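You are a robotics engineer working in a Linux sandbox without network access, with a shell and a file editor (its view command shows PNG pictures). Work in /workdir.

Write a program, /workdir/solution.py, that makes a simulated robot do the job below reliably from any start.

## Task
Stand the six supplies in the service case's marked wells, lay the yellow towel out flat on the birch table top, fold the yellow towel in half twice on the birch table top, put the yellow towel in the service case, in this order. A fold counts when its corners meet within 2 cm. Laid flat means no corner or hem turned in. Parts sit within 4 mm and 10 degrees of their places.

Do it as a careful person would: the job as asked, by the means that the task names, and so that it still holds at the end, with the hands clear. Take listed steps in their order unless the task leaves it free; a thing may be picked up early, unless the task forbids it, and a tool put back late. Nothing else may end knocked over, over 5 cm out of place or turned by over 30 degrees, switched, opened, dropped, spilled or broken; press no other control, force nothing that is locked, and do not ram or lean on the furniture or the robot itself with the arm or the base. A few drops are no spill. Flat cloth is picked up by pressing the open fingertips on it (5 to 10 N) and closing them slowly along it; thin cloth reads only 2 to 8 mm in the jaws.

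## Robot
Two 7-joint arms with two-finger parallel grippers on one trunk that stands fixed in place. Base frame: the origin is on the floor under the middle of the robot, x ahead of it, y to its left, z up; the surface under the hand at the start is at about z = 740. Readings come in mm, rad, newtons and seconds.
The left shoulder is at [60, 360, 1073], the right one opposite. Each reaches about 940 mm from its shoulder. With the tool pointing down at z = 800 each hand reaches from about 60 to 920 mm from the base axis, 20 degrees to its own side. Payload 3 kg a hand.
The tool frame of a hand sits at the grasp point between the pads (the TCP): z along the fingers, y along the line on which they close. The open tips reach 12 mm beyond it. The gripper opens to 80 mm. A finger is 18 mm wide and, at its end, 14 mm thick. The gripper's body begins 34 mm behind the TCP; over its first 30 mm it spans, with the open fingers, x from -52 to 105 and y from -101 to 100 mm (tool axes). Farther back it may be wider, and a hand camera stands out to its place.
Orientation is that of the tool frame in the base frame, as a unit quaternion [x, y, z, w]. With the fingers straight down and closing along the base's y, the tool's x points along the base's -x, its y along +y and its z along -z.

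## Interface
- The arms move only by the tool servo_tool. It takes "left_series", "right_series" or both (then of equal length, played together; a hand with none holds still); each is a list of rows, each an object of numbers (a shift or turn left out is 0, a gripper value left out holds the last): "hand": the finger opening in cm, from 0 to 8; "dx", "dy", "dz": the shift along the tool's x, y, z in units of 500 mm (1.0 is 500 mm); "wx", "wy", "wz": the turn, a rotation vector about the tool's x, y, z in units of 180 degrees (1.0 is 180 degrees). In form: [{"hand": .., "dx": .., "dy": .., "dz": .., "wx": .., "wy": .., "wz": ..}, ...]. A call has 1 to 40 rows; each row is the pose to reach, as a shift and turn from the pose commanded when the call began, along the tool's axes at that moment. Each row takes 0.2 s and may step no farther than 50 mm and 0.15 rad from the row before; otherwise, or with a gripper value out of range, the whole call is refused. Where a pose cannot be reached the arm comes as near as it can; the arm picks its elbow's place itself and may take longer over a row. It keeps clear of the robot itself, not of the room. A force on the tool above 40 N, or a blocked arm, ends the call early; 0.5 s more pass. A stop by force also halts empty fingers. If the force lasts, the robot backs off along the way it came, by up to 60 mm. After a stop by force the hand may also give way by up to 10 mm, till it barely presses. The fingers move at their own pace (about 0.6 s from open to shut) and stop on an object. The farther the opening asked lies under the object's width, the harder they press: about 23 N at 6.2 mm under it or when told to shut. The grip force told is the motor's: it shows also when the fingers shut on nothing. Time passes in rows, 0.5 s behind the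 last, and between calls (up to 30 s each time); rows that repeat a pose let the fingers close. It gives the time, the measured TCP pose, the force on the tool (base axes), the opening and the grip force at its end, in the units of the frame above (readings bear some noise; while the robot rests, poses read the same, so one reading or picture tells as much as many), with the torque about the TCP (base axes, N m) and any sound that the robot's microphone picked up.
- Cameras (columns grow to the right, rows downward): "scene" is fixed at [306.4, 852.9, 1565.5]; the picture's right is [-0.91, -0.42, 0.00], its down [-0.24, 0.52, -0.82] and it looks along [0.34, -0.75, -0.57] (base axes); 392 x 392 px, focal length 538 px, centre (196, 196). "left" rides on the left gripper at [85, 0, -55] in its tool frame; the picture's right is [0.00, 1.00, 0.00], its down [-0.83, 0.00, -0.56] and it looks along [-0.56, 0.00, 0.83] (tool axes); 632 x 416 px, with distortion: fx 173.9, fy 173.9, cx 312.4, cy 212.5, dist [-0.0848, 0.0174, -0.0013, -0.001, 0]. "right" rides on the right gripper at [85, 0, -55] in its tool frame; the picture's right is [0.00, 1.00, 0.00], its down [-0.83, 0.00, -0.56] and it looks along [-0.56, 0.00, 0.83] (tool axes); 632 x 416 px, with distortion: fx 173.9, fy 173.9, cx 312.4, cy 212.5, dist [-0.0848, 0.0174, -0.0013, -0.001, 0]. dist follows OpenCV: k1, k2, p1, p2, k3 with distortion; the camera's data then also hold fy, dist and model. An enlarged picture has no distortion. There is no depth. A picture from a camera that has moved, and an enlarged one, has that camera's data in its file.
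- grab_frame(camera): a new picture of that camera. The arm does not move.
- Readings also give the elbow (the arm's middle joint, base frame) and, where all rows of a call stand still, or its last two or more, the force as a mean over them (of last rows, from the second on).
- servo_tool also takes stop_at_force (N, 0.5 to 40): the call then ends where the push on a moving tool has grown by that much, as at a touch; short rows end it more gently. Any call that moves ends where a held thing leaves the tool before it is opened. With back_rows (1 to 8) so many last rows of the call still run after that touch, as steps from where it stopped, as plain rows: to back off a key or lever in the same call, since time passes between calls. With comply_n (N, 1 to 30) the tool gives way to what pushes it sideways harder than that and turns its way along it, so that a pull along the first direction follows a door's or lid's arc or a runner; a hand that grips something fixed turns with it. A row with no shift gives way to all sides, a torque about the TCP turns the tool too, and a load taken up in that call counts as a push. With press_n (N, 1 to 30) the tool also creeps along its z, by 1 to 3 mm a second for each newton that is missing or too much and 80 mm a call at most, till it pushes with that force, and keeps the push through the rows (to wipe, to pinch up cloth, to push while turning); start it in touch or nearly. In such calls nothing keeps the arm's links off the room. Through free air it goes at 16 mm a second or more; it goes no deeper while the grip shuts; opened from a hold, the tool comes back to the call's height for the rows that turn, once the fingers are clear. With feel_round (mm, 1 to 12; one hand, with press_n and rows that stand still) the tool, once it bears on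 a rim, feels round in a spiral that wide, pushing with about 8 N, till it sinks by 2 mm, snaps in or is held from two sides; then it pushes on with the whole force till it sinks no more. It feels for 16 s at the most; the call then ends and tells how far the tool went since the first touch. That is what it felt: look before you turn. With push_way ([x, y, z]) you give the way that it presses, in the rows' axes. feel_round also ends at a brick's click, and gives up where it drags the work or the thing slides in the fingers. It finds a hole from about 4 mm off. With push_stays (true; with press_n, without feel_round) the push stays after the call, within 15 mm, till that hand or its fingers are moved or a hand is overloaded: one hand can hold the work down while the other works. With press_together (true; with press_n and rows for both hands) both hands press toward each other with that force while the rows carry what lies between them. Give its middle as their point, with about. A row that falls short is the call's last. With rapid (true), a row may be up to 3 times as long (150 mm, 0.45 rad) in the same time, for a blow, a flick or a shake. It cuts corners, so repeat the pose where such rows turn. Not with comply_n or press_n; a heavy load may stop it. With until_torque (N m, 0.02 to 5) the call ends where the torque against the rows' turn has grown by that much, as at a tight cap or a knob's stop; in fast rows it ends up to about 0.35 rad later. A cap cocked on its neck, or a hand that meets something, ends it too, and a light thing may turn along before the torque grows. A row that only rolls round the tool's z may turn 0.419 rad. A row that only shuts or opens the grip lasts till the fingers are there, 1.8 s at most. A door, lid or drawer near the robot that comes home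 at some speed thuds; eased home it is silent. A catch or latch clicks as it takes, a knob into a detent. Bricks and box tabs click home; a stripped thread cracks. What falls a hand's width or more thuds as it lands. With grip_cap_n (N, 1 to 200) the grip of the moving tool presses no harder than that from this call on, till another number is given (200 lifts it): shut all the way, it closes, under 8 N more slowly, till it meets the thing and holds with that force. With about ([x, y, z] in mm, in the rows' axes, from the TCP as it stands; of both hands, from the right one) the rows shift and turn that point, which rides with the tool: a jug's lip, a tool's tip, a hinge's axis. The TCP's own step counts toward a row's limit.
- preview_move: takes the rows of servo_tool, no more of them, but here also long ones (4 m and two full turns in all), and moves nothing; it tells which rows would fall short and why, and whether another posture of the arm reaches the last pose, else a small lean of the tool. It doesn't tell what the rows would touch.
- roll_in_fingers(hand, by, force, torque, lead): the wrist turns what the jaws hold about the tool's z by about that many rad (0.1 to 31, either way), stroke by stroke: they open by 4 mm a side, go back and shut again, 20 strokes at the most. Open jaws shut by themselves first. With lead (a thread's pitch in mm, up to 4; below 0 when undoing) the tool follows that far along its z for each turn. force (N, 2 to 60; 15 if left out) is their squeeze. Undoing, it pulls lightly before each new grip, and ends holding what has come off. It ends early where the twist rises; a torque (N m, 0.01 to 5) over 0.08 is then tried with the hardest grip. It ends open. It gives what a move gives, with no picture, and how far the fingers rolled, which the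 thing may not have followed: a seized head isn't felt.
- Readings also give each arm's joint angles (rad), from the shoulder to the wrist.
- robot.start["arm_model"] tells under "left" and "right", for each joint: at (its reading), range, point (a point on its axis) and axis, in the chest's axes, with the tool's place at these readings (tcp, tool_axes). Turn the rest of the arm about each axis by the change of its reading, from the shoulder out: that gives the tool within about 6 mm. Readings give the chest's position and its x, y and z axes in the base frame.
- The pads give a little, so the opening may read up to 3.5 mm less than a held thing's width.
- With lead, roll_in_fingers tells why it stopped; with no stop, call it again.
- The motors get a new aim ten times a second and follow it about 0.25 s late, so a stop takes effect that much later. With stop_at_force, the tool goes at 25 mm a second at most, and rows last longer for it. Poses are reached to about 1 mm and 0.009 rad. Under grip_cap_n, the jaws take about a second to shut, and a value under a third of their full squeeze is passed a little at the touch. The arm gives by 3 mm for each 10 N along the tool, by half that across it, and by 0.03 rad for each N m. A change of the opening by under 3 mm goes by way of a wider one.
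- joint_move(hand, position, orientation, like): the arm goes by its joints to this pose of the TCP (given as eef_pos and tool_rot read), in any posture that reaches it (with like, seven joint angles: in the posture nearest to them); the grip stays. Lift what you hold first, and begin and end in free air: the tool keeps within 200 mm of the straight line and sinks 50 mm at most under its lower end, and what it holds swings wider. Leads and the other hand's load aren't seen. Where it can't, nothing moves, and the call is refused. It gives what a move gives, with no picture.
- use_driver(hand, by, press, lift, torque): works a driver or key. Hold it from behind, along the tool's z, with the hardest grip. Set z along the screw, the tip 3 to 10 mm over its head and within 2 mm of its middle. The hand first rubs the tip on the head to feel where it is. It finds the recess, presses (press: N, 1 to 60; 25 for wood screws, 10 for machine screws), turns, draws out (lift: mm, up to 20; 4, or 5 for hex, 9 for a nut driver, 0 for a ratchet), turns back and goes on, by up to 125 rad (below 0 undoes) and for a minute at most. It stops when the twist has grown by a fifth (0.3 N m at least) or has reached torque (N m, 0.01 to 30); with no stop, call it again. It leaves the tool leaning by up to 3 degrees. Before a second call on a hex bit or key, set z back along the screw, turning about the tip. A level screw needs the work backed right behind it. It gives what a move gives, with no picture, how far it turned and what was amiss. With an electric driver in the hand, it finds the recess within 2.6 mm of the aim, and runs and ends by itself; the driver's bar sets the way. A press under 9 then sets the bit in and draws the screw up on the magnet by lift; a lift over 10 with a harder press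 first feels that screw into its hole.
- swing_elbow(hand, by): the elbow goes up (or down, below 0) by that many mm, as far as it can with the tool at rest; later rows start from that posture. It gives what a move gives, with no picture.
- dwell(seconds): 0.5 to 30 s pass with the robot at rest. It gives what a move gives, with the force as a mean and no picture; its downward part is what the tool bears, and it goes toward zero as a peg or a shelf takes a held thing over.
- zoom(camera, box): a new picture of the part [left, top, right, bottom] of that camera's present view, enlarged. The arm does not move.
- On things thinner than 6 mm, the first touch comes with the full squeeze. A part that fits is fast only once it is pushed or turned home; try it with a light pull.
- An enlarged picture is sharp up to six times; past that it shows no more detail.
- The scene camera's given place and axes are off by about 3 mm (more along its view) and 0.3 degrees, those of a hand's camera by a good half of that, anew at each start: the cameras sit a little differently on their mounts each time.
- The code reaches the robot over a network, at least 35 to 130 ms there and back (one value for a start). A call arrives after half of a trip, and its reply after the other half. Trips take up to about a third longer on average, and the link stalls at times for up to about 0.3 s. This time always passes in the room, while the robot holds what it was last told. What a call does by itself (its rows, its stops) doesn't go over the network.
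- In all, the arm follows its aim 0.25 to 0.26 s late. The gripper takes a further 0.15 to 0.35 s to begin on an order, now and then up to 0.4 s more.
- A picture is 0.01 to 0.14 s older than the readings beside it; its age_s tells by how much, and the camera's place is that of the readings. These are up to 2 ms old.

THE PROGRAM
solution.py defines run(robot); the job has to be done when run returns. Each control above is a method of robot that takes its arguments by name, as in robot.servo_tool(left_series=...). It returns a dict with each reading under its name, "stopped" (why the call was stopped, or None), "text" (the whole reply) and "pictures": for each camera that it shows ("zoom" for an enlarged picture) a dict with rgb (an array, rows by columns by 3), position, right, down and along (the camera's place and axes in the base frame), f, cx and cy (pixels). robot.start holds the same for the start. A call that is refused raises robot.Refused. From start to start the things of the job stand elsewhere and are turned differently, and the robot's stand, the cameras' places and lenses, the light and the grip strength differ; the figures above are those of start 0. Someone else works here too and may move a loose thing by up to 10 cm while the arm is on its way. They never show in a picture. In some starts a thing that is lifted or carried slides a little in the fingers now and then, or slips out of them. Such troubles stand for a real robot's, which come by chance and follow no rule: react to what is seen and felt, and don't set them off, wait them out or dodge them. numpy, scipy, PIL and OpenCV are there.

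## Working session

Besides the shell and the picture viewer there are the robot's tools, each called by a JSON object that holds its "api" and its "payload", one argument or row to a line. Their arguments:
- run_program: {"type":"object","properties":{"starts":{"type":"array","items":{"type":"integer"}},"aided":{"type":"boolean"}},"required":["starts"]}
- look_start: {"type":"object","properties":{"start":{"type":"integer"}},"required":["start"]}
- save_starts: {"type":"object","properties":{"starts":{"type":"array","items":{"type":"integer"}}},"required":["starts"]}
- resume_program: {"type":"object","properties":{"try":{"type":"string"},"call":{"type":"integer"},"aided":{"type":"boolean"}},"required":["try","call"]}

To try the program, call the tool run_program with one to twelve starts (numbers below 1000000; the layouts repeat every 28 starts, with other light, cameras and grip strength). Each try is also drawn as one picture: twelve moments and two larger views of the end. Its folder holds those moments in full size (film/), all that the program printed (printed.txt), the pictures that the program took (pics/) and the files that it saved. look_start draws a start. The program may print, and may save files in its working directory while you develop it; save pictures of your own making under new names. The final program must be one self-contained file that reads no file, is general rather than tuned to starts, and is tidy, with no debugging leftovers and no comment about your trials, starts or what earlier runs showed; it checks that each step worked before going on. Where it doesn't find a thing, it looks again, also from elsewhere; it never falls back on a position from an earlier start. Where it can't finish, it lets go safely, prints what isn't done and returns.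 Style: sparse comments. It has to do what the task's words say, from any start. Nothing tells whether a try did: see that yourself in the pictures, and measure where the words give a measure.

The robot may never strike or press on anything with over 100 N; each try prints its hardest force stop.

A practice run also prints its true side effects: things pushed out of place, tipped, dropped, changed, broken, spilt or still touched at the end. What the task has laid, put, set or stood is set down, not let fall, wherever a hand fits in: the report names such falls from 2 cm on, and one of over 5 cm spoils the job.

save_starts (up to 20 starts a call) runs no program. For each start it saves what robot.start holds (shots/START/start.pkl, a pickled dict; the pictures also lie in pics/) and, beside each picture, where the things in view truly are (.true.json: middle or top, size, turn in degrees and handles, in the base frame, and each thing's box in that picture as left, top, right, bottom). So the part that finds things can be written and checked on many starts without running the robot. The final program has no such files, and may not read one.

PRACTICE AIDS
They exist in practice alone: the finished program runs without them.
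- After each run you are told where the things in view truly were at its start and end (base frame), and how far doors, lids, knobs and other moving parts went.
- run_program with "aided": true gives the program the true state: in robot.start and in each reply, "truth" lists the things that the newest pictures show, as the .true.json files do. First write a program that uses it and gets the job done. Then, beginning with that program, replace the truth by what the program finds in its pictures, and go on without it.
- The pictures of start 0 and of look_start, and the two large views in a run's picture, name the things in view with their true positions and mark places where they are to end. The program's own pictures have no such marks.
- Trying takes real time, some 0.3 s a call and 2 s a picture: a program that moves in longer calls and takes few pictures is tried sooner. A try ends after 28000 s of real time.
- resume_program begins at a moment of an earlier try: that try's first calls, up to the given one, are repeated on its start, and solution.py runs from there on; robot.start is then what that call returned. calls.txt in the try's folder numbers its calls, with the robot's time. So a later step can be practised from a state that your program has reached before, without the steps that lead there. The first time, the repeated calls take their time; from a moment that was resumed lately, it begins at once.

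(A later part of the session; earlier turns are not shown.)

```bash
cd /workdir && cat src/a_motion.py src/b_vision.py
```

```text
"""Packs the service case: six supplies into their wells, then the towel, spread out and folded twice."""
import itertools
from collections import namedtuple

import cv2
import numpy as np
from scipy import ndimage, optimize
from scipy.spatial.transform import Rotation as Rot

HANDS = ("left", "right")
OTHER = {"left": "right", "right": "left"}
SIDE = {"left": 1.0, "right": -1.0}
SHOULDER = {h: np.array([60.0, 360.0 * SIDE[h], 1073.0]) for h in HANDS}
UP = np.array([0.0, 0.0, 1.0])
FLIP = np.diag([-1.0, 1.0, -1.0])
TABLE = 740.0
TIP = 12.3
CRUISE = TABLE + 215


class Failed(Exception):
    pass


def vec(*parts):
    return np.hstack(parts).astype(float)


def norm(v):
    return np.linalg.norm(v, axis=-1)


def unit(v):
    v = np.asarray(v, float)
    return v / np.maximum(norm(v), 1e-9)[..., None]


def heading(v):
    return float(np.degrees(np.arctan2(v[1], v[0])))


def toward(deg):
    return np.array([np.cos(np.radians(deg)), np.sin(np.radians(deg))])


def wrap(deg, period=360.0):
    return (deg + period / 2) % period - period / 2


def ori(yaw=0.0, pitch=0.0, roll=0.0):
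    """Tool axes: fingers down, leaning by pitch toward the heading yaw; the camera is behind them."""
    return Rot.from_euler("ZYX", [yaw, -pitch, roll], degrees=True).as_matrix() @ FLIP


def angles(r):
    return Rot.from_matrix(r @ FLIP).as_euler("ZYX", degrees=True) * [1, -1, 1]


def wrist_turn(hand, p, yaw):
    """The last joint's angle for a hand at p; it works from about -200 to 110 degrees."""
    return wrap(SIDE[hand] * (yaw - heading(p[:2] - SHOULDER[hand][:2])) + 45) - 45


def stretch(hand, p, r):
    """Distance from shoulder to wrist; the straight arm measures 719 mm."""
    flange = p - 207 * r[:, 2] - SHOULDER[hand]
    return norm(flange - 88 * unit(flange - (flange @ r[:, 2]) * r[:, 2]))


def in_reach(hand, p, r):
    near = norm(p[:2] - SHOULDER[hand][:2])
    return near > 200 and 215 < stretch(hand, p, r) < 707 and -198 < wrist_turn(hand, p, angles(r)[0]) < 108


def turn_between(a, b):
    return Rot.from_matrix(a.T @ b).as_rotvec()


def blend(a, b, t):
    return a[0] + t * (b[0] - a[0]), a[1] @ Rot.from_rotvec(t * turn_between(a[1], b[1])).as_matrix()


class Rig:
    """Moves to poses given in the base frame, on top of the robot's relative rows."""

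    def __init__(self, robot):
        self.robot = robot
        self.last = robot.start
        self.aim = {h: self.pose(h) for h in HANDS}

    def pose(self, hand):
        return vec(self.last[hand + "_eef_pos"]), Rot.from_quat(self.last[hand + "_tool_rot"]).as_matrix()

    def at(self, hand):
        return self.pose(hand)[0]

    def gap(self, hand):
        return self.last[hand + "_finger_gap"]

    def joints(self, hand):
        return vec(self.last[hand + "_joint angles"])

    def force(self, hand):
        return vec(self.last.get(hand + "_mean force") or self.last[hand + "_wrist_force"])

    def rows(self, hand, track):
        p0, r0 = self.aim[hand]
        rows = []
        for p, r, gap in track:
            step = vec(r0.T @ (p - p0) / 500, turn_between(r0, r) / np.pi)
            rows.append(dict(zip(("dx", "dy", "dz", "wx", "wy", "wz"), map(float, step))))
            if gap is not None:
                rows[-1]["hand"] = float(np.clip(gap / 10, 0, 8))
        return rows

    def play(self, tracks, **options):
        """Runs lists of (position, axes, opening); returns why they stopped early, or None."""
        count = max(len(t) for t in tracks.values())
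        for first in range(0, count, 40):
            part = {h: t[first:first + 40] for h, t in tracks.items()}
            self.last = self.robot.servo_tool(**{h + "_series": self.rows(h, t) for h, t in part.items()}, **options)
            stopped = self.last["stopped"]
            for hand, track in part.items():
                self.follow(hand, track[-1][:2], bool(stopped) or "press_n" in options or "comply_n" in options)
            if stopped:
                return stopped
            if any(norm(self.aim[h][0] - t[-1][0]) > 9 or norm(turn_between(self.aim[h][1], t[-1][1])) > 0.019
                   for h, t in part.items()):
                break
        return None

    def follow(self, hand, aim, lost):
        p, r = self.pose(hand)
        p = p - 0.25 * UP * self.force(hand)[2] * (abs(self.force(hand)[2]) > 2.5)
        off, twist = norm(p - aim[0]), norm(turn_between(aim[1], r))
        shift = 1.0 if lost or off > 3 else 0.25
        self.aim[hand] = (aim[0] + shift * (p - aim[0]), blend(aim, (p, r), 1.0 if twist > 0.02 else 0.2)[1])

    def path(self, ways, step=40.0, turn=0.13, hold=0, **options):
        """Moves the hands together through their waypoints (position, axes, opening); None keeps a value."""
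        now = {h: self.aim[h] for h in ways}
        tracks = {h: [] for h in ways}
        for k in range(max(len(w) for w in ways.values())):
            goals = {}
            for hand, way in ways.items():
                p, r, gap = way[min(k, len(way) - 1)]
                goals[hand] = (now[hand][0] if p is None else vec(p), now[hand][1] if r is None else r, gap)
            count = int(np.ceil(max(max(norm(g[0] - now[h][0]) / step, norm(turn_between(now[h][1], g[1])) / turn, 1)
                                    for h, g in goals.items())))
            for hand, goal in goals.items():
                tracks[hand] += [(*blend(now[hand], goal, (i + 1) / count), goal[2]) for i in range(count)]
                now[hand] = goal[:2]
        return self.play({h: t + t[-1:] * hold for h, t in tracks.items()}, **options)

    def go(self, goals, **options):
        return self.path({h: [g] for h, g in goals.items()}, **options)

    def move(self, hand, p=None, r=None, gap=None, **options):
        return self.go({hand: (p, r, gap)}, **options)

    def shift(self, hand, by, **options):
        return self.move(hand, self.aim[hand][0] + by, **options)

    def settle(self, hand, p, r):
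        """Takes out what is left of the pose error."""
        for _ in range(3):
            if norm(self.at(hand) - p) < 0.4 and norm(turn_between(self.pose(hand)[1], r)) < 0.006:
                break
            self.aim[hand] = self.pose(hand)
            self.move(hand, p, r)

    def arc(self, hand, p, r, gap=None, height=CRUISE):
        """Waypoints that rise, swing about the shoulder with the wrist turning the way it can, and end above p."""
        def polar(q, axes):
            reach, (yaw, pitch, roll) = q[:2] - SHOULDER[hand][:2], angles(axes)
            return vec(norm(reach), heading(reach), max(q[2], height), wrist_turn(hand, q, yaw), pitch, roll)

        way = []
        for far, bearing, z, turn, pitch, roll in np.linspace(polar(*self.aim[hand]), polar(vec(p), r), 4):
            q = vec(SHOULDER[hand][:2] + far * toward(bearing), z)
            way.append((q, ori(bearing + SIDE[hand] * turn, pitch, roll), gap if way else None))
        return way

    def travel(self, hand, p, r, gap=None, height=CRUISE, **options):
        way = self.arc(hand, p, r, gap, height)
        stopped = self.path({hand: way}, **options)
        if not stopped and (norm(self.at(hand) - way[-1][0]) > 8 or abs(self.joints(hand)[[2, 4]]).max() > 1.6):
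            self.untangle(hand, *way[-1][:2])
        if not stopped and norm(self.aim[hand][0] - p) > 2:
            stopped = self.move(hand, p, r, gap, **options)
        return stopped

    def untangle(self, hand, p, r):
        """Goes to a pose by the joints, into the plain elbow-up posture."""
        like = [-SIDE[hand] * np.radians(heading(p - SHOULDER[hand])), 0.3, 0, 1.7, 0, 1.1,
                np.radians(wrist_turn(hand, p, angles(r)[0]))]
        try:
            self.last = self.robot.joint_move(hand=hand, position=p.tolist(), like=[float(a) for a in like],
                                              orientation=Rot.from_matrix(r).as_quat().tolist())
        except self.robot.Refused:
            return
        self.aim[hand] = self.pose(hand)

    def park(self, hand):
        p = vec(400, 560 * SIDE[hand], TABLE + 300)
        if norm(self.at(hand) - p) > 30:
            self.travel(hand, p, ori(), 80)

    def wait(self, seconds):
        self.last = self.robot.dwell(seconds=seconds)

LENS = np.array([85.0, 0.0, -55.0])
LENS_AXES = np.array([[0.0, 1.0, 0.0], [-0.826, 0.0, -0.563], [-0.563, 0.0, 0.826]])
WOOD_TINT = np.array([0.2, 0.34])
PADS_SEEN = np.array([0.4, 29.5, 105.65])


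def ramp(value, low, high):
    return np.clip((value - low) / (high - low), 0, 1)


def grid(centre, half, step):
    """Points of a square raster; the first index runs along x."""
    ticks = np.arange(-half, half + step / 2, step)
    return np.stack(np.meshgrid(ticks, ticks, indexing="ij"), -1) + centre[:2]


def lifted(xy, z):
    return np.concatenate([xy, np.full(np.shape(xy)[:-1] + (1,), float(z))], -1)


def tint_of(rgb):
    level = np.log(rgb.astype(np.float32) + 4)
    return level[..., :2] - level[..., 1:]


class View:
    """An undistorted picture with its camera."""

    def __init__(self, picture, offset, cast):
        self.rgb = np.asarray(picture["rgb"])
        self.axes = np.array([picture["right"], picture["down"], picture["along"]], float)
        self.origin = picture["position"] + offset @ self.axes
        self.f, self.middle = picture["f"], vec(picture["cx"], picture["cy"]) - 0.5
        self.tint = tint_of(cv2.GaussianBlur(self.rgb, (0, 0), 0.8)) - np.float32(cast)

    def project(self, points):
        q = (points - self.origin) @ self.axes.T
        return self.middle + self.f * q[..., :2] / np.maximum(q[..., 2:], 1)

    def on_plane(self, pixels, z):
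        ray = lifted((np.asarray(pixels, float) - self.middle) / self.f, 1) @ self.axes
        return self.origin + ray * (z - self.origin[2]) / ray[..., 2:]

    def read(self, image, points, outside=0.0):
        pixels = self.project(points)
        return ndimage.map_coordinates(image, [pixels[..., 1], pixels[..., 0]], order=1, cval=outside)

    def likeness(self, tint, least=0.55):
        """How far each pixel has this hue, with at least that share of its strength."""
        along, across = self.tint @ unit(tint), self.tint @ unit([-tint[1], tint[0]])
        stray = np.degrees(np.abs(np.arctan2(across, along)))
        width = 12 if min(tint) > 0.18 else 25
        return ramp(along / norm(tint), least - 0.15, least + 0.15) * ramp(stray, width + 4, width - 4)

    def bare(self):
        """Pixels that show the bare birch."""
        red = self.rgb[..., 0]
        wood = (norm(self.tint - WOOD_TINT) < 0.18) | ((red > 248) & (abs(self.tint[..., 1] - 0.3) < 0.18))
        return np.float32(wood & (red > 0.4 * np.percentile(red, 85)))


def blobs(mask, count, least=25):
    """The pixels (column, row) of the largest patches."""
    _, labels, stats, _ = cv2.connectedComponentsWithStats(np.uint8(mask))
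    largest = 1 + np.argsort(-stats[1:, 4])[:count]
    return [np.argwhere(labels == k)[:, ::-1] for k in largest if stats[k, 4] >= least]


class Eyes:
    def __init__(self, rig):
        self.rig = rig
        self.offset = {h: np.zeros(3) for h in HANDS}
        self.cast = {h: np.zeros(2) for h in HANDS}

    def snap(self, hand, low, high):
        """An enlarged picture between two corners, given as slopes from the optical axis."""
        lens = self.rig.robot.start["pictures"][hand]
        size = vec(np.shape(lens["rgb"])[1::-1])
        low, high = (vec(lens["cx"], lens["cy"]) + lens["f"] * vec(corner) for corner in (low, high))
        low = np.clip(low, 0, size - 40)
        box = vec(low, np.clip(high, low + 40, size))
        reply = self.rig.robot.zoom(camera=hand, box=[int(b) for b in box])
        return View(reply["pictures"]["zoom"], self.offset[hand], self.cast[hand])

    def look(self, hand, point, radius):
        p, r = self.rig.pose(hand)
        q = LENS_AXES @ (r.T @ (point - p) - LENS)
        slope, half = np.arctan2(q[:2], q[2]), np.arctan2(radius, np.hypot(q[:2], q[2]))
        return self.snap(hand, *np.tan(np.clip([slope - half, slope + half], -1.2, 1.2)))

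    def look_from(self, hand, eye, yaw, point, radius, alone=True):
        """Brings the camera to eye, or as near as it reaches, with the point in view above the fingers."""
        for _ in range(30):
            to = point - eye
            r = ori(yaw, np.clip(np.degrees(np.arctan2(to[:2] @ toward(yaw), -to[2])) - 20, -35, 25))
            if stretch(hand, eye - r @ LENS, r) < 690:
                break
            eye = eye + vec(15 * unit(SHOULDER[hand][:2] - eye[:2]), 0)
        if alone:
            self.rig.park(OTHER[hand])
        self.rig.travel(hand, eye - r @ LENS, r, 80)
        return self.look(hand, point, radius)

    def calibrate(self, hand):
        """Over bare table: the colour cast from the wood, the camera's seat from the open fingertips."""
        view = self.snap(hand, (-0.55, -0.2), (0.55, 0.5))
        u, v = np.meshgrid(np.arange(0.28, 0.5, 0.0005), np.arange(0.18, 0.4, 0.0005))
        inner, top = [], []
        for side in (-1, 1):
            red = view.read(np.float32(view.rgb[..., 0]), view.origin + 100 * np.dstack([side * u, v, u * 0 + 1]) @ view.axes)
            dark, light = np.percentile(red, [5, 70])
            parts, _ = ndimage.label(red < (dark + light) / 2)
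            pad = parts == np.bincount(parts[parts > 0], minlength=2).argmax()
            if light < 1.6 * dark or pad[0].any() or pad[:, 0].any():
                return False
            inner.append(u[0, np.argmax(pad.sum(0) > 30)])
            top.append(v[np.argmax(pad.sum(1) > 50), 0])
        depth = self.rig.gap(hand) / sum(inner)
        offset = PADS_SEEN - depth * vec((inner[1] - inner[0]) / 2, np.mean(top), 1)
        cast = np.median(view.tint[:len(view.tint) // 2].reshape(-1, 2), 0) - WOOD_TINT
        log('calib', hand, offset.round(2), cast.round(2))
        if norm(offset) > 15 or norm(cast) > 0.25:
            return False
        self.offset[hand], self.cast[hand] = offset, self.cast[hand] + cast
        return True
```

```bash
cd /workdir && cat src/c_find.py
```

```text
Supply = namedtuple("Supply", "name tint radius label neck cap height well")
SUPPLIES = (
    Supply("air duster", (-0.45, -0.5), 17.5, 67, 75, 10, 98, (64, 118.4)),
    Supply("screen cleaner", (-0.62, 0.55), 15, 55, 63, 8.7, 82, (2, 120.5)),
    Supply("swab tube", (0.2, 1.35), 10.5, 66, 73, 9.5, 85, (64, 76.4)),
    Supply("thermal paste", (0.65, 1.0), 13.5, 27, 34, 12.5, 46, (-58, 78)),
    Supply("fan oil", (1.15, 0.15), 12, 39, 47, 7, 66, (-58, 120.5)),
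    Supply("solder tube", (0.42, -0.63), 9, 53, 60, 8, 72, (2, 76.5)),
)
Sighting = namedtuple("Sighting", "score foot axis")
FLOOR, DECK, RIM = TABLE + 7, TABLE + 28.5, TABLE + 33


class Frame:
    """A place and a heading on the table."""

    def __init__(self, origin, yaw):
        self.origin, self.yaw = vec(origin)[:2], yaw
        self.axes = np.array([toward(yaw), toward(yaw + 90)])

    def __call__(self, *local):
        return self.origin + np.asarray(local[0] if len(local) == 1 else local, float) @ self.axes

    def local(self, points):
        return (np.asarray(points)[..., :2] - self.origin) @ self.axes.T

    @classmethod
    def through(cls, local, world):
        a, b = (np.asarray(p, float) @ [1, 1j] for p in (local, world))
        yaw = np.degrees(np.angle(np.sum((b - b.mean()) * np.conj(a - a.mean()))))
        return cls(np.mean(world, 0) - cls((0, 0), yaw)(np.mean(local, 0)), yaw)


def ring_score(view, shade, supply, places):
    circle = toward(np.arange(0, 360, 10)).T
    total = 0
    for extra, weight in ((2.3, 1), (-1.2, -1), (5.8, -1)):
        total = total + weight * view.read(shade, lifted(places[..., None, :] + (supply.radius + extra) * circle, DECK))
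    return np.clip(total, 0, 1).mean(-1)


def ring_shade(view, supply):
    light = view.rgb.max(-1).astype(np.float32)
    return view.likeness(supply.tint, 0.35) * light / np.maximum(ndimage.maximum_filter(light, 7), 1)


def find_ring(view, supply, near, reach):
    shade = ring_shade(view, supply)
    for half, step in ((reach, 1.5), (1.6, 0.2)):
        places = grid(near, half, step).reshape(-1, 2)
        score = ring_score(view, shade, supply, places)
        near = places[score.argmax()]
    return near, score.max()


def colour_edges(view, supply, foot, axis):
    """Points on the outline of a supply's label and cap, with their outward directions."""
    sight = unit(foot + axis * supply.height / 2 - view.origin)
    side = unit(np.cross(axis, sight))
    front = np.cross(axis, side)
    turn = np.radians(np.linspace(-75, 75, 9))[:, None]
    spoke, tangent = np.cos(turn) * front + np.sin(turn) * side, np.cos(turn) * side - np.sin(turn) * front
    upward = unit(np.cross(tangent, sight))
    upward *= np.sign(upward @ axis)[:, None]
    points, normals = [], []
    for radius, low, high, near in ((supply.radius, 5, supply.label, 1),
                                    (supply.cap, supply.neck + 1, supply.height, np.sign(sight @ axis))):
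        points += [radius * spoke + low * axis, near * radius * spoke + high * axis]
        normals += [-upward, upward]
        for way in (side, -side):
            points.append(radius * way + np.linspace(low + 2, high - 2, 9)[:, None] * axis)
            normals.append(np.tile(way, (9, 1)))
    return np.vstack(points), np.vstack(normals)


def outline_score(sights, supply, foot, axis, margin, shifts=0):
    score = 0
    for view, shade in sights:
        points, normals = colour_edges(view, supply, foot, axis)
        inside, outside = (view.read(shade, foot + shifts + points + way * margin * normals) for way in (-1, 1))
        score = score + (inside * (1 - outside)).mean(-1) / len(sights)
    return score


def slide_supply(sights, supply, foot, axis, reach):
    """Slides the supply's outline sideways till it matches the pictures best."""
    for half, step, margin in ((reach, 3, 4), (4, 1, 1.8), (1.2, 0.2, 0.9)):
        shifts = lifted(grid(np.zeros(2), half, step).reshape(-1, 1, 2), 0)
        score = outline_score(sights, supply, foot, axis, margin, shifts)
        foot = foot + shifts[score > score.max() - 0.005, 0].mean(0)
    return Sighting(outline_score(sights, supply, foot, axis, 1.8), foot, axis)


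def turn_supply(sights, supply, middle, yaw, rise):
    """Fits place and direction in space, which takes two views."""
    def pose(v):
        axis = vec(toward(v[3]) * np.cos(np.radians(v[4])), np.sin(np.radians(v[4])))
        return v[:3] - axis * supply.height / 2, axis

    best = vec(middle, yaw, rise)
    for margin in (5, 3, 1.8):
        simplex = np.vstack([best, best + 1.6 * margin * np.eye(5)])
        best = optimize.minimize(lambda v: -outline_score(sights, supply, *pose(v), margin), best, method="Nelder-Mead",
                                 options={"initial_simplex": simplex, "maxfev": 110}).x
    return Sighting(outline_score(sights, supply, *pose(best), 1.8), *pose(best))


def best_of(sightings):
    return max(sightings, key=lambda s: s.score, default=Sighting(0.0, None, None))


def find_standing(views, supply, z=TABLE):
    sights = [(view, view.likeness(supply.tint)) for view in views]
    return best_of(slide_supply(sights, supply, vec(view.on_plane(pixels.mean(0), z + share * supply.height)[:2], z), UP, 24)
                   for view, shade in sights for pixels in blobs(shade > 0.5, 5) for share in (0.4, 0.9))


def find_fallen(views, supply):
    sights = [(view, view.likeness(supply.tint)) for view in views]
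    guesses = []
    for view, shade in sights:
        for pixels in blobs(shade > 0.5, 5):
            for z, (yaw, rise), along in itertools.product(
                    TABLE + supply.radius + np.arange(0, 70, 12), [(y, 0) for y in range(0, 360, 20)] + [(0, 90)],
                    (0.12, -0.38)):
                axis = UP if rise else vec(toward(yaw), 0)
                middle = view.on_plane(pixels.mean(0), z) + along * supply.height * axis
                score = outline_score(sights, supply, middle - axis * supply.height / 2, axis, 5)
                guesses.append((score, middle, yaw, rise))
    guesses.sort(key=lambda guess: -guess[0])
    fits = [turn_supply(sights, supply, *guess[1:]) for guess in guesses[:6]]
    return best_of(fit for fit in fits if TABLE - 6 < fit.foot[2] < TABLE + 90)


def find_case(view, housed):
    """The case's frame, from its empty wells' rings and the supplies in the others, and the wells that bear it out."""
    marks = []
    for supply in SUPPLIES:
        if supply in housed:
            seen = find_standing([view], supply, FLOOR)
            found = [(seen.foot[:2], seen.score)] if seen.score else []
        else:
            mask = ndimage.binary_closing(view.likeness(supply.tint, 0.35) > 0.5, iterations=2)
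            found = [find_ring(view, supply, view.on_plane(pixels.mean(0), DECK), 15) for pixels in blobs(mask, 6)]
        log('   mark', supply.name, supply in housed, [round(float(f[1]), 2) for f in found if f[1] > .2])
        marks += [(supply, place) for place, score in found if score > 0.3]
    best = {}
    for (a, p), (b, q) in itertools.combinations(marks, 2):
        if a != b:
            frame = Frame.through([a.well, b.well], [p, q])
            best = max(best, {s: place for s, place in marks if norm(frame(s.well) - place) < 5}, key=len)
    if len(best) < 4:
        return None, []
    return Frame.through([s.well for s in best], list(best.values())), list(best)
```

```bash
cd /workdir && cat src/d_supplies.py
```

```text
Job = namedtuple("Job", "supply hand offset width pick put goal")


def hand_boxes(gap):
    """The hand as boxes in tool axes, for the half with y above zero."""
    g = gap / 2
    return np.array([[(-9.5, g, -6), (9.5, g + 14.5, TIP)], [(-10.5, g + 8, -15), (10.5, g + 21, -6)],
                     [(-11, g + 12, -34), (11, g + 26.5, -15)], [(-20, 0, -110), (20, 103, -34)],
                     [(-52, 0, -80), (-29, 17, -39)], [(20, 0, -80), (66, 8, -48)], [(66, 0, -80), (107, 16, -35)]])


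def clearance(p, r, gap, points):
    local = (points[norm(points - p) < 170] - p) @ r
    local[:, 1] = abs(local[:, 1])
    boxes = hand_boxes(gap)[:, :, None]
    return norm(np.maximum(np.maximum(boxes[:, 0] - local, local - boxes[:, 1]), 0)).min(initial=50)


def supply_points(supply, foot, axis):
    circle = toward(np.arange(0, 360, 30)).T @ np.linalg.svd(axis[None])[2][1:]
    levels = [(supply.radius, z) for z in np.arange(supply.label + 5, 0, -9)]
    levels += [(supply.cap, supply.height), (supply.cap, supply.height - 9), (supply.cap / 3, supply.height)]
    return foot + np.vstack([radius * circle + z * axis for radius, z in levels])


def bench_points(case):
    """Room to keep out of: the case, the parts beside its wells and the leaflet that leans behind the supplies."""
    x, y = grid(vec(0, 5), 400, 10).reshape(-1, 2).T
    inside = (abs(x) <= 100) & (abs(y) <= 145)
    z = np.select([x >= 245, (y >= 195) & (x > -70), inside & (abs(x) < 95) & (abs(y + 45) < 95), inside],
                  [TABLE + (x - 240) * 1.6, TABLE + np.where(x > 90, 64, 28), FLOOR - 2, RIM])
    return np.c_[case(np.c_[x, y]), z][z > 0]


def first_choice(options):
    return max(options, key=lambda option: option[0], default=(None, None))


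def merit(hand, p, r, gap, points):
    """Rates a pose by the room around the hand and the ease of the arm; None if it will not do."""
    if not (in_reach(hand, p, r) and in_reach(hand, vec(p[:2], CRUISE), r)):
        return None
    room = clearance(p, r, gap, points)
    strain = 0.1 * max(stretch(hand, p, r) - 685, 0) + 0.004 * abs(wrist_turn(hand, p, angles(r)[0]) + 30)
    return 20 + min(room, 10) - strain - 0.035 * abs(angles(r)[1]) if room > 1.5 else None


class Supplies:
    def __init__(self, rig, eyes):
        self.rig, self.eyes = rig, eyes
        self.case = None
        self.housed = set()
        self.seen = {}

    def loose(self):
        return [s for s in SUPPLIES if s not in self.housed]

    def locate_case(self):
        """Finds the case; a supply that no view shows in its well counts as loose again."""
        spots = [(650, 190), (650, -50), (650, 420), (480, 190), (780, 190), (480, -100), (600, -350)]
        looks = [(vec(spot) - [40, 0], vec(spot), 185) for spot in spots]
        if self.case:
            looks = [(self.case(x, y), self.case(0, 100), 130) for x, y in ((-130, 100), (-60, -30), (-90, 200))] + looks
        sure, sightings = set(), 0
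        for eye, spot, radius in looks:
            hand = "left" if spot[1] > -60 else "right"
            view = self.eyes.look_from(hand, vec(eye, TABLE + 175 + radius), 0, vec(spot, DECK), radius)
            case, agreed = find_case(view, self.housed)
            log('case', case and (case.origin.round(1), round(case.yaw, 2)), len(agreed))
            if case:
                self.case, sure, sightings = case, sure | set(agreed), sightings + 1
                if self.housed <= sure or sightings == 3:
                    break
        if not sightings:
            raise Failed("the service case was not found")
        self.housed &= sure

    def survey(self, first=()):
        """Looks for the loose supplies, place by place, each place from two sides."""
        places = [self.case(p) for p in ((160, 40), (130, -210), (10, -20), (160, 190), (-20, -300), (-200, 100),
                                         (-200, -150), (0, 250), (-200, 350), (-200, -400), (160, -90))]
        best = {s: best_of([]) for s in self.loose()}
        for spot in list(first) + places:
            hand = "left" if spot[1] > -30 else "right"
            views = [self.eyes.look_from(hand, vec(spot + [-90, y], TABLE + 290), 0, vec(spot, TABLE + 30), 150)
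                     for y in (70, -70)]
            for supply in best:
                for find, handicap in ((find_standing, 0), (find_fallen, 0.1)):
                    if best[supply].score < 0.55:
                        seen = find(views, supply)
                        log('  see', supply.name, find.__name__, round(seen.score, 2), seen.score > .3 and (self.rig.robot.err(supply, seen.foot + seen.axis * supply.height / 2), seen.foot[2].round(), seen.axis.round(2)))
                        if seen.score > best[supply].score + handicap:
                            best[supply] = seen
            if all(seen.score >= 0.55 for seen in best.values()):
                break
        self.seen = {s: seen for s, seen in best.items() if seen.score > 0.38}

    def obstacles(self, but):
        return np.vstack([bench_points(self.case)]
                         + [supply_points(s, vec(self.case(s.well), FLOOR), UP) for s in self.housed]
                         + [supply_points(s, seen.foot, seen.axis) for s, seen in self.seen.items() if s != but])

    def free_spot(self):
        """A bare patch of table that both hands reach."""
        middle = vec(400, 0)
        view = self.eyes.look_from("left", vec(middle, TABLE + 330), 0, vec(middle, TABLE), 230)
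        places = grid(middle, 240, 4)
        bare = ndimage.median_filter(view.read(view.bare(), lifted(places, TABLE)) > 0.5, 3)
        worth = np.minimum(4 * ndimage.distance_transform_edt(bare), 135) - 0.15 * norm(places - middle)
        return places.reshape(-1, 2)[worth.argmax()]

    def plan_upright(self, supply, goal):
        """The hand, lean and headings with the most room around the supply and around its goal."""
        def best_axes(hand, p, lean, gap):
            rated = ((merit(hand, p, r, gap, points), r) for r in (ori(yaw, lean) for yaw in range(-180, 180, 10)))
            return first_choice(option for option in rated if option[0])

        points, options = self.obstacles(supply), []
        slim = supply.cap < supply.radius - 2
        width = supply.cap + (supply.cap if slim else supply.radius)
        depths = (supply.height - supply.neck - 15.5,) if slim else (12, 4)
        for hand, depth, lean in itertools.product(HANDS, depths, (0, 8, -8, 16, -16, 24, -24, -34)):
            offset = (supply.height - depth) * UP
            here, pick = best_axes(hand, self.seen[supply].foot + offset, lean, width + 14)
            there, put = best_axes(hand, goal + offset, lean, width + 8) if here else (None, None)
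            if there:
                options.append((here + there + 0.25 * depth, Job(supply, hand, offset, width, pick, put, goal)))
        return first_choice(options)[1]

    def plan_raise(self, supply):
        """Takes a lying supply at a slant, so that a quarter turn of the hand stands it up on the spot."""
        (_, foot, axis), points, options = self.seen[supply], self.obstacles(supply), []
        pick, put = ori(heading(axis), -48), ori(heading(axis), 42)
        along = max(0.55 * supply.height, 33)
        offset = along * axis + (max(supply.radius + 2, 17) + TABLE - foot[2] - along * axis[2]) * UP
        goal = vec((foot + offset)[:2], TABLE)
        for hand in HANDS:
            rates = [merit(hand, p, r, 2 * supply.radius + 14, points) for p, r in ((foot + offset, pick), (goal + along * UP, put))]
            sideways = abs(np.sin(np.radians(wrist_turn(hand, goal, heading(axis)))))
            if all(rates) and sideways > 0.8 and self.case.local(goal)[0] < -200:
                options.append((sideways, Job(supply, hand, offset, 2 * supply.radius, pick, put, goal)))
        return first_choice(options)[1]

    def plan_lay(self, supply, spot):
        """Takes a fallen supply from above and lays it where there is room to raise it."""
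        (_, foot, axis), points, options = self.seen[supply], self.obstacles(supply), []
        holds = [(z, supply.radius) for z in np.linspace(9, supply.label, 4)] + [(supply.height - 7, supply.cap)]
        for hand, (along, radius), flip, lean, roll, way in itertools.product(
                HANDS, holds, (0, 180), (0, 15, -15, -30), (0, 20, -20), (90, -90)):
            offset = along * axis + max(2, 16 - supply.radius + abs(roll) * 0.4) * UP
            pick = ori(heading(axis) + flip, lean, roll)
            bearing = heading(spot - SHOULDER[hand][:2]) + way
            put = ori(bearing + flip, lean)
            rate = merit(hand, foot + offset, pick, 2 * radius + 8, points)
            if rate and in_reach(hand, vec(spot, TABLE), put):
                goal = vec(spot - along * toward(bearing), TABLE + supply.radius)
                rate -= 0.05 * abs(along - 0.45 * supply.height) + 0.15 * abs(roll)
                options.append((rate, Job(supply, hand, offset, 2 * radius, pick, put, goal)))
        return first_choice(options)[1]

    def next_job(self):
        loose = [s for s in self.loose() if s in self.seen]
        for supply in sorted(loose, key=lambda s: self.seen[s].axis[2] > 0.9):
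            if self.seen[supply].axis[2] > 0.9:
                job = self.plan_upright(supply, vec(self.case(supply.well), FLOOR))
                if not job and self.case.local(self.seen[supply].foot)[0] > -150:
                    job = self.plan_upright(supply, vec(self.free_spot(), TABLE))
            else:
                job = self.plan_raise(supply) or self.plan_lay(supply, self.free_spot())
            if job:
                return job
        return None

    def pick(self, job):
        """Grips the supply; False if it or its neighbours are no longer where they were seen."""
        rig, supply, hand = self.rig, job.supply, job.hand
        _, foot, axis = self.seen[supply]
        middle, opening = foot + 0.6 * supply.height * axis, job.width + 14
        rig.park(OTHER[hand])
        rig.travel(hand, vec((foot + job.offset)[:2], CRUISE), job.pick, 80, grip_cap_n=200)
        view = self.eyes.look(hand, middle, 125)
        for other in self.seen:
            seen = find_standing([view], other)
            if other != supply and seen.score > 0.6 and self.seen[other].axis[2] > 0.9:
                self.seen[other] = seen
        room = [clearance(foot + job.offset, job.pick, gap, self.obstacles(supply)) for gap in (opening, opening - 6)]
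        opening -= 6 * (room[0] < 1.5)
        if max(room) < 0.5 or slide_supply([(view, view.likeness(supply.tint))], supply, foot, axis, 6).score < 0.25:
            return False
        over = job.offset + (supply.height * axis[2] - job.offset[2] + 17 if axis[2] > 0.9 else 35) * UP
        rig.move(hand, foot + over + 18 * UP, job.pick, opening, step=25)
        view = self.eyes.look(hand, middle, 60)
        score, foot, _ = slide_supply([(view, view.likeness(supply.tint))], supply, foot, axis, 9)
        log(' hover', round(score, 2), rig.robot.err(supply, foot + axis * supply.height / 2))
        if score < 0.3:
            return False
        rig.settle(hand, foot + over, job.pick)
        if rig.move(hand, foot + job.offset, job.pick, step=4, stop_at_force=5):
            if norm(rig.at(hand) - foot - job.offset) > 5:
                return False
        else:
            rig.settle(hand, foot + job.offset, job.pick)
        rig.move(hand, gap=0)
        log(' shut', brief(rig, hand), job.width); inhand(rig, hand, supply)
        if abs(rig.gap(hand) - job.width + 1) > 4:
            rig.move(hand, gap=opening)
            return False
        return True

    def holding(self, job):
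        return self.rig.gap(job.hand) > 8

    def carry(self, job, grip):
        """Takes the supply over its goal, no higher than the things on the way require."""
        rig, hand, points = self.rig, job.hand, self.obstacles(job.supply)
        start = rig.at(hand)[2] + 25
        upright = self.seen[job.supply].axis[2] > 0.9
        for z in np.arange(max(start, DECK + 28 + grip[2]) if upright else CRUISE - 30, CRUISE + 20, 8):
            way = rig.arc(hand, job.goal + grip, job.put, height=z)
            poses = [blend(a, b, t) for a, b in zip(way, way[1:]) for t in np.linspace(0, 1, 12)]
            tall = points[points[:, 2] > z - grip[2] - 18, :2]
            if all(clearance(p, r, job.width, points) > 14 and norm(tall - p[:2]).min(initial=99) > job.supply.radius + 18
                   for p, r in poses):
                break
        rig.move(hand, way[0][0], step=12)
        return self.holding(job) and not rig.path({hand: way}, step=30) and self.holding(job)

    def let_go(self, job):
        self.rig.move(job.hand, gap=job.width + 8)
        self.rig.shift(job.hand, 50 * UP, step=12)

    def set_down(self, job, grip):
        rig, hand, supply = self.rig, job.hand, job.supply
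        axis = job.put @ job.pick.T @ self.seen[supply].axis
        rig.move(hand, job.goal + grip + (18 - supply.height * min(axis[2], 0)) * UP, job.put, step=20)
        rig.move(hand, job.goal + grip - 6 * UP, job.put, step=2, stop_at_force=3)
        held = self.holding(job)
        self.let_go(job)
        self.seen[supply] = Sighting(1.0, job.goal, UP if axis[2] > 0.9 else vec(unit(axis[:2]), 0))
        return held

    def insert(self, job, grip):
        rig, hand, well = self.rig, job.hand, job.goal[:2]
        found, score = find_ring(self.eyes.look(hand, vec(well, DECK), 55), job.supply, well, 6)
        log(' ring', round(score, 2), (found - well).round(1), (found - job.supply.well - rig.robot.all['service case']['centre'][:2]).round(1))
        if score < 0.35:
            rig.travel(hand, vec(well + 20 * toward(angles(job.put)[0]), CRUISE), job.put)
            found, score = find_ring(self.eyes.look(hand, vec(well, DECK), 55), job.supply, well, 9)
            if score < 0.35:
                return False
        rig.path({hand: [(vec(found, rig.at(hand)[2]), job.put, None), (vec(found, DECK + 18) + grip, None, None)]}, step=20)
        rig.settle(hand, vec(found, DECK + 18) + grip, job.put); inhand(rig, hand, job.supply)
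        seat, down = vec(found, FLOOR) + grip, (-UP @ job.put).tolist()
        for left, options in ((0, None), (2, {"press_n": 5}), (14, {"press_n": 7, "feel_round": 4})):
            if self.holding(job) and rig.at(hand)[2] - seat[2] > left:
                if options:
                    rig.move(hand, hold=4, push_way=down, **options)
                else:
                    rig.move(hand, seat - 2 * UP, job.put, step=2.5, stop_at_force=4)
                log(' down', options, round(rig.at(hand)[2] - seat[2], 1), brief(rig, hand)[:90])
        if not self.holding(job) or rig.at(hand)[2] - seat[2] > 14:
            return False
        self.let_go(job)
        self.case = Frame(self.case.origin + found - well, self.case.yaw)
        self.housed.add(job.supply)
        del self.seen[job.supply]
        return True

    def do(self, job):
        grip = job.put @ job.pick.T @ job.offset
        if not self.pick(job):
            return False
        if self.carry(job, grip) and (self.insert if job.goal[2] == FLOOR else self.set_down)(job, grip):
            return True
        if self.holding(job) and self.rig.gap(job.hand) < job.width + 3:
            back = job._replace(put=job.pick, goal=self.seen[job.supply].foot)
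            self.rig.travel(job.hand, vec((back.goal + job.offset)[:2], CRUISE), job.pick)
            self.set_down(back, job.offset)
        else:
            self.housed.add(job.supply)
            self.rig.wait(3)
        return False

    def stow(self):
        self.locate_case()
        self.survey()
        for _ in range(24):
            job = self.next_job()
            if job: log(job.supply.name, job.hand, job.offset.round(), angles(job.pick).round(), angles(job.put).round(), job.goal.round())
            if job and self.do(job):
                continue
            here = [self.rig.at(job.hand)[:2]] if job else []
            waiting = self.loose()
            self.locate_case()
            if not self.loose() or not job and self.loose() == waiting:
                break
            self.survey(here)
        if self.loose():
            raise Failed("not in their wells: " + ", ".join(s.name for s in self.loose()))
```

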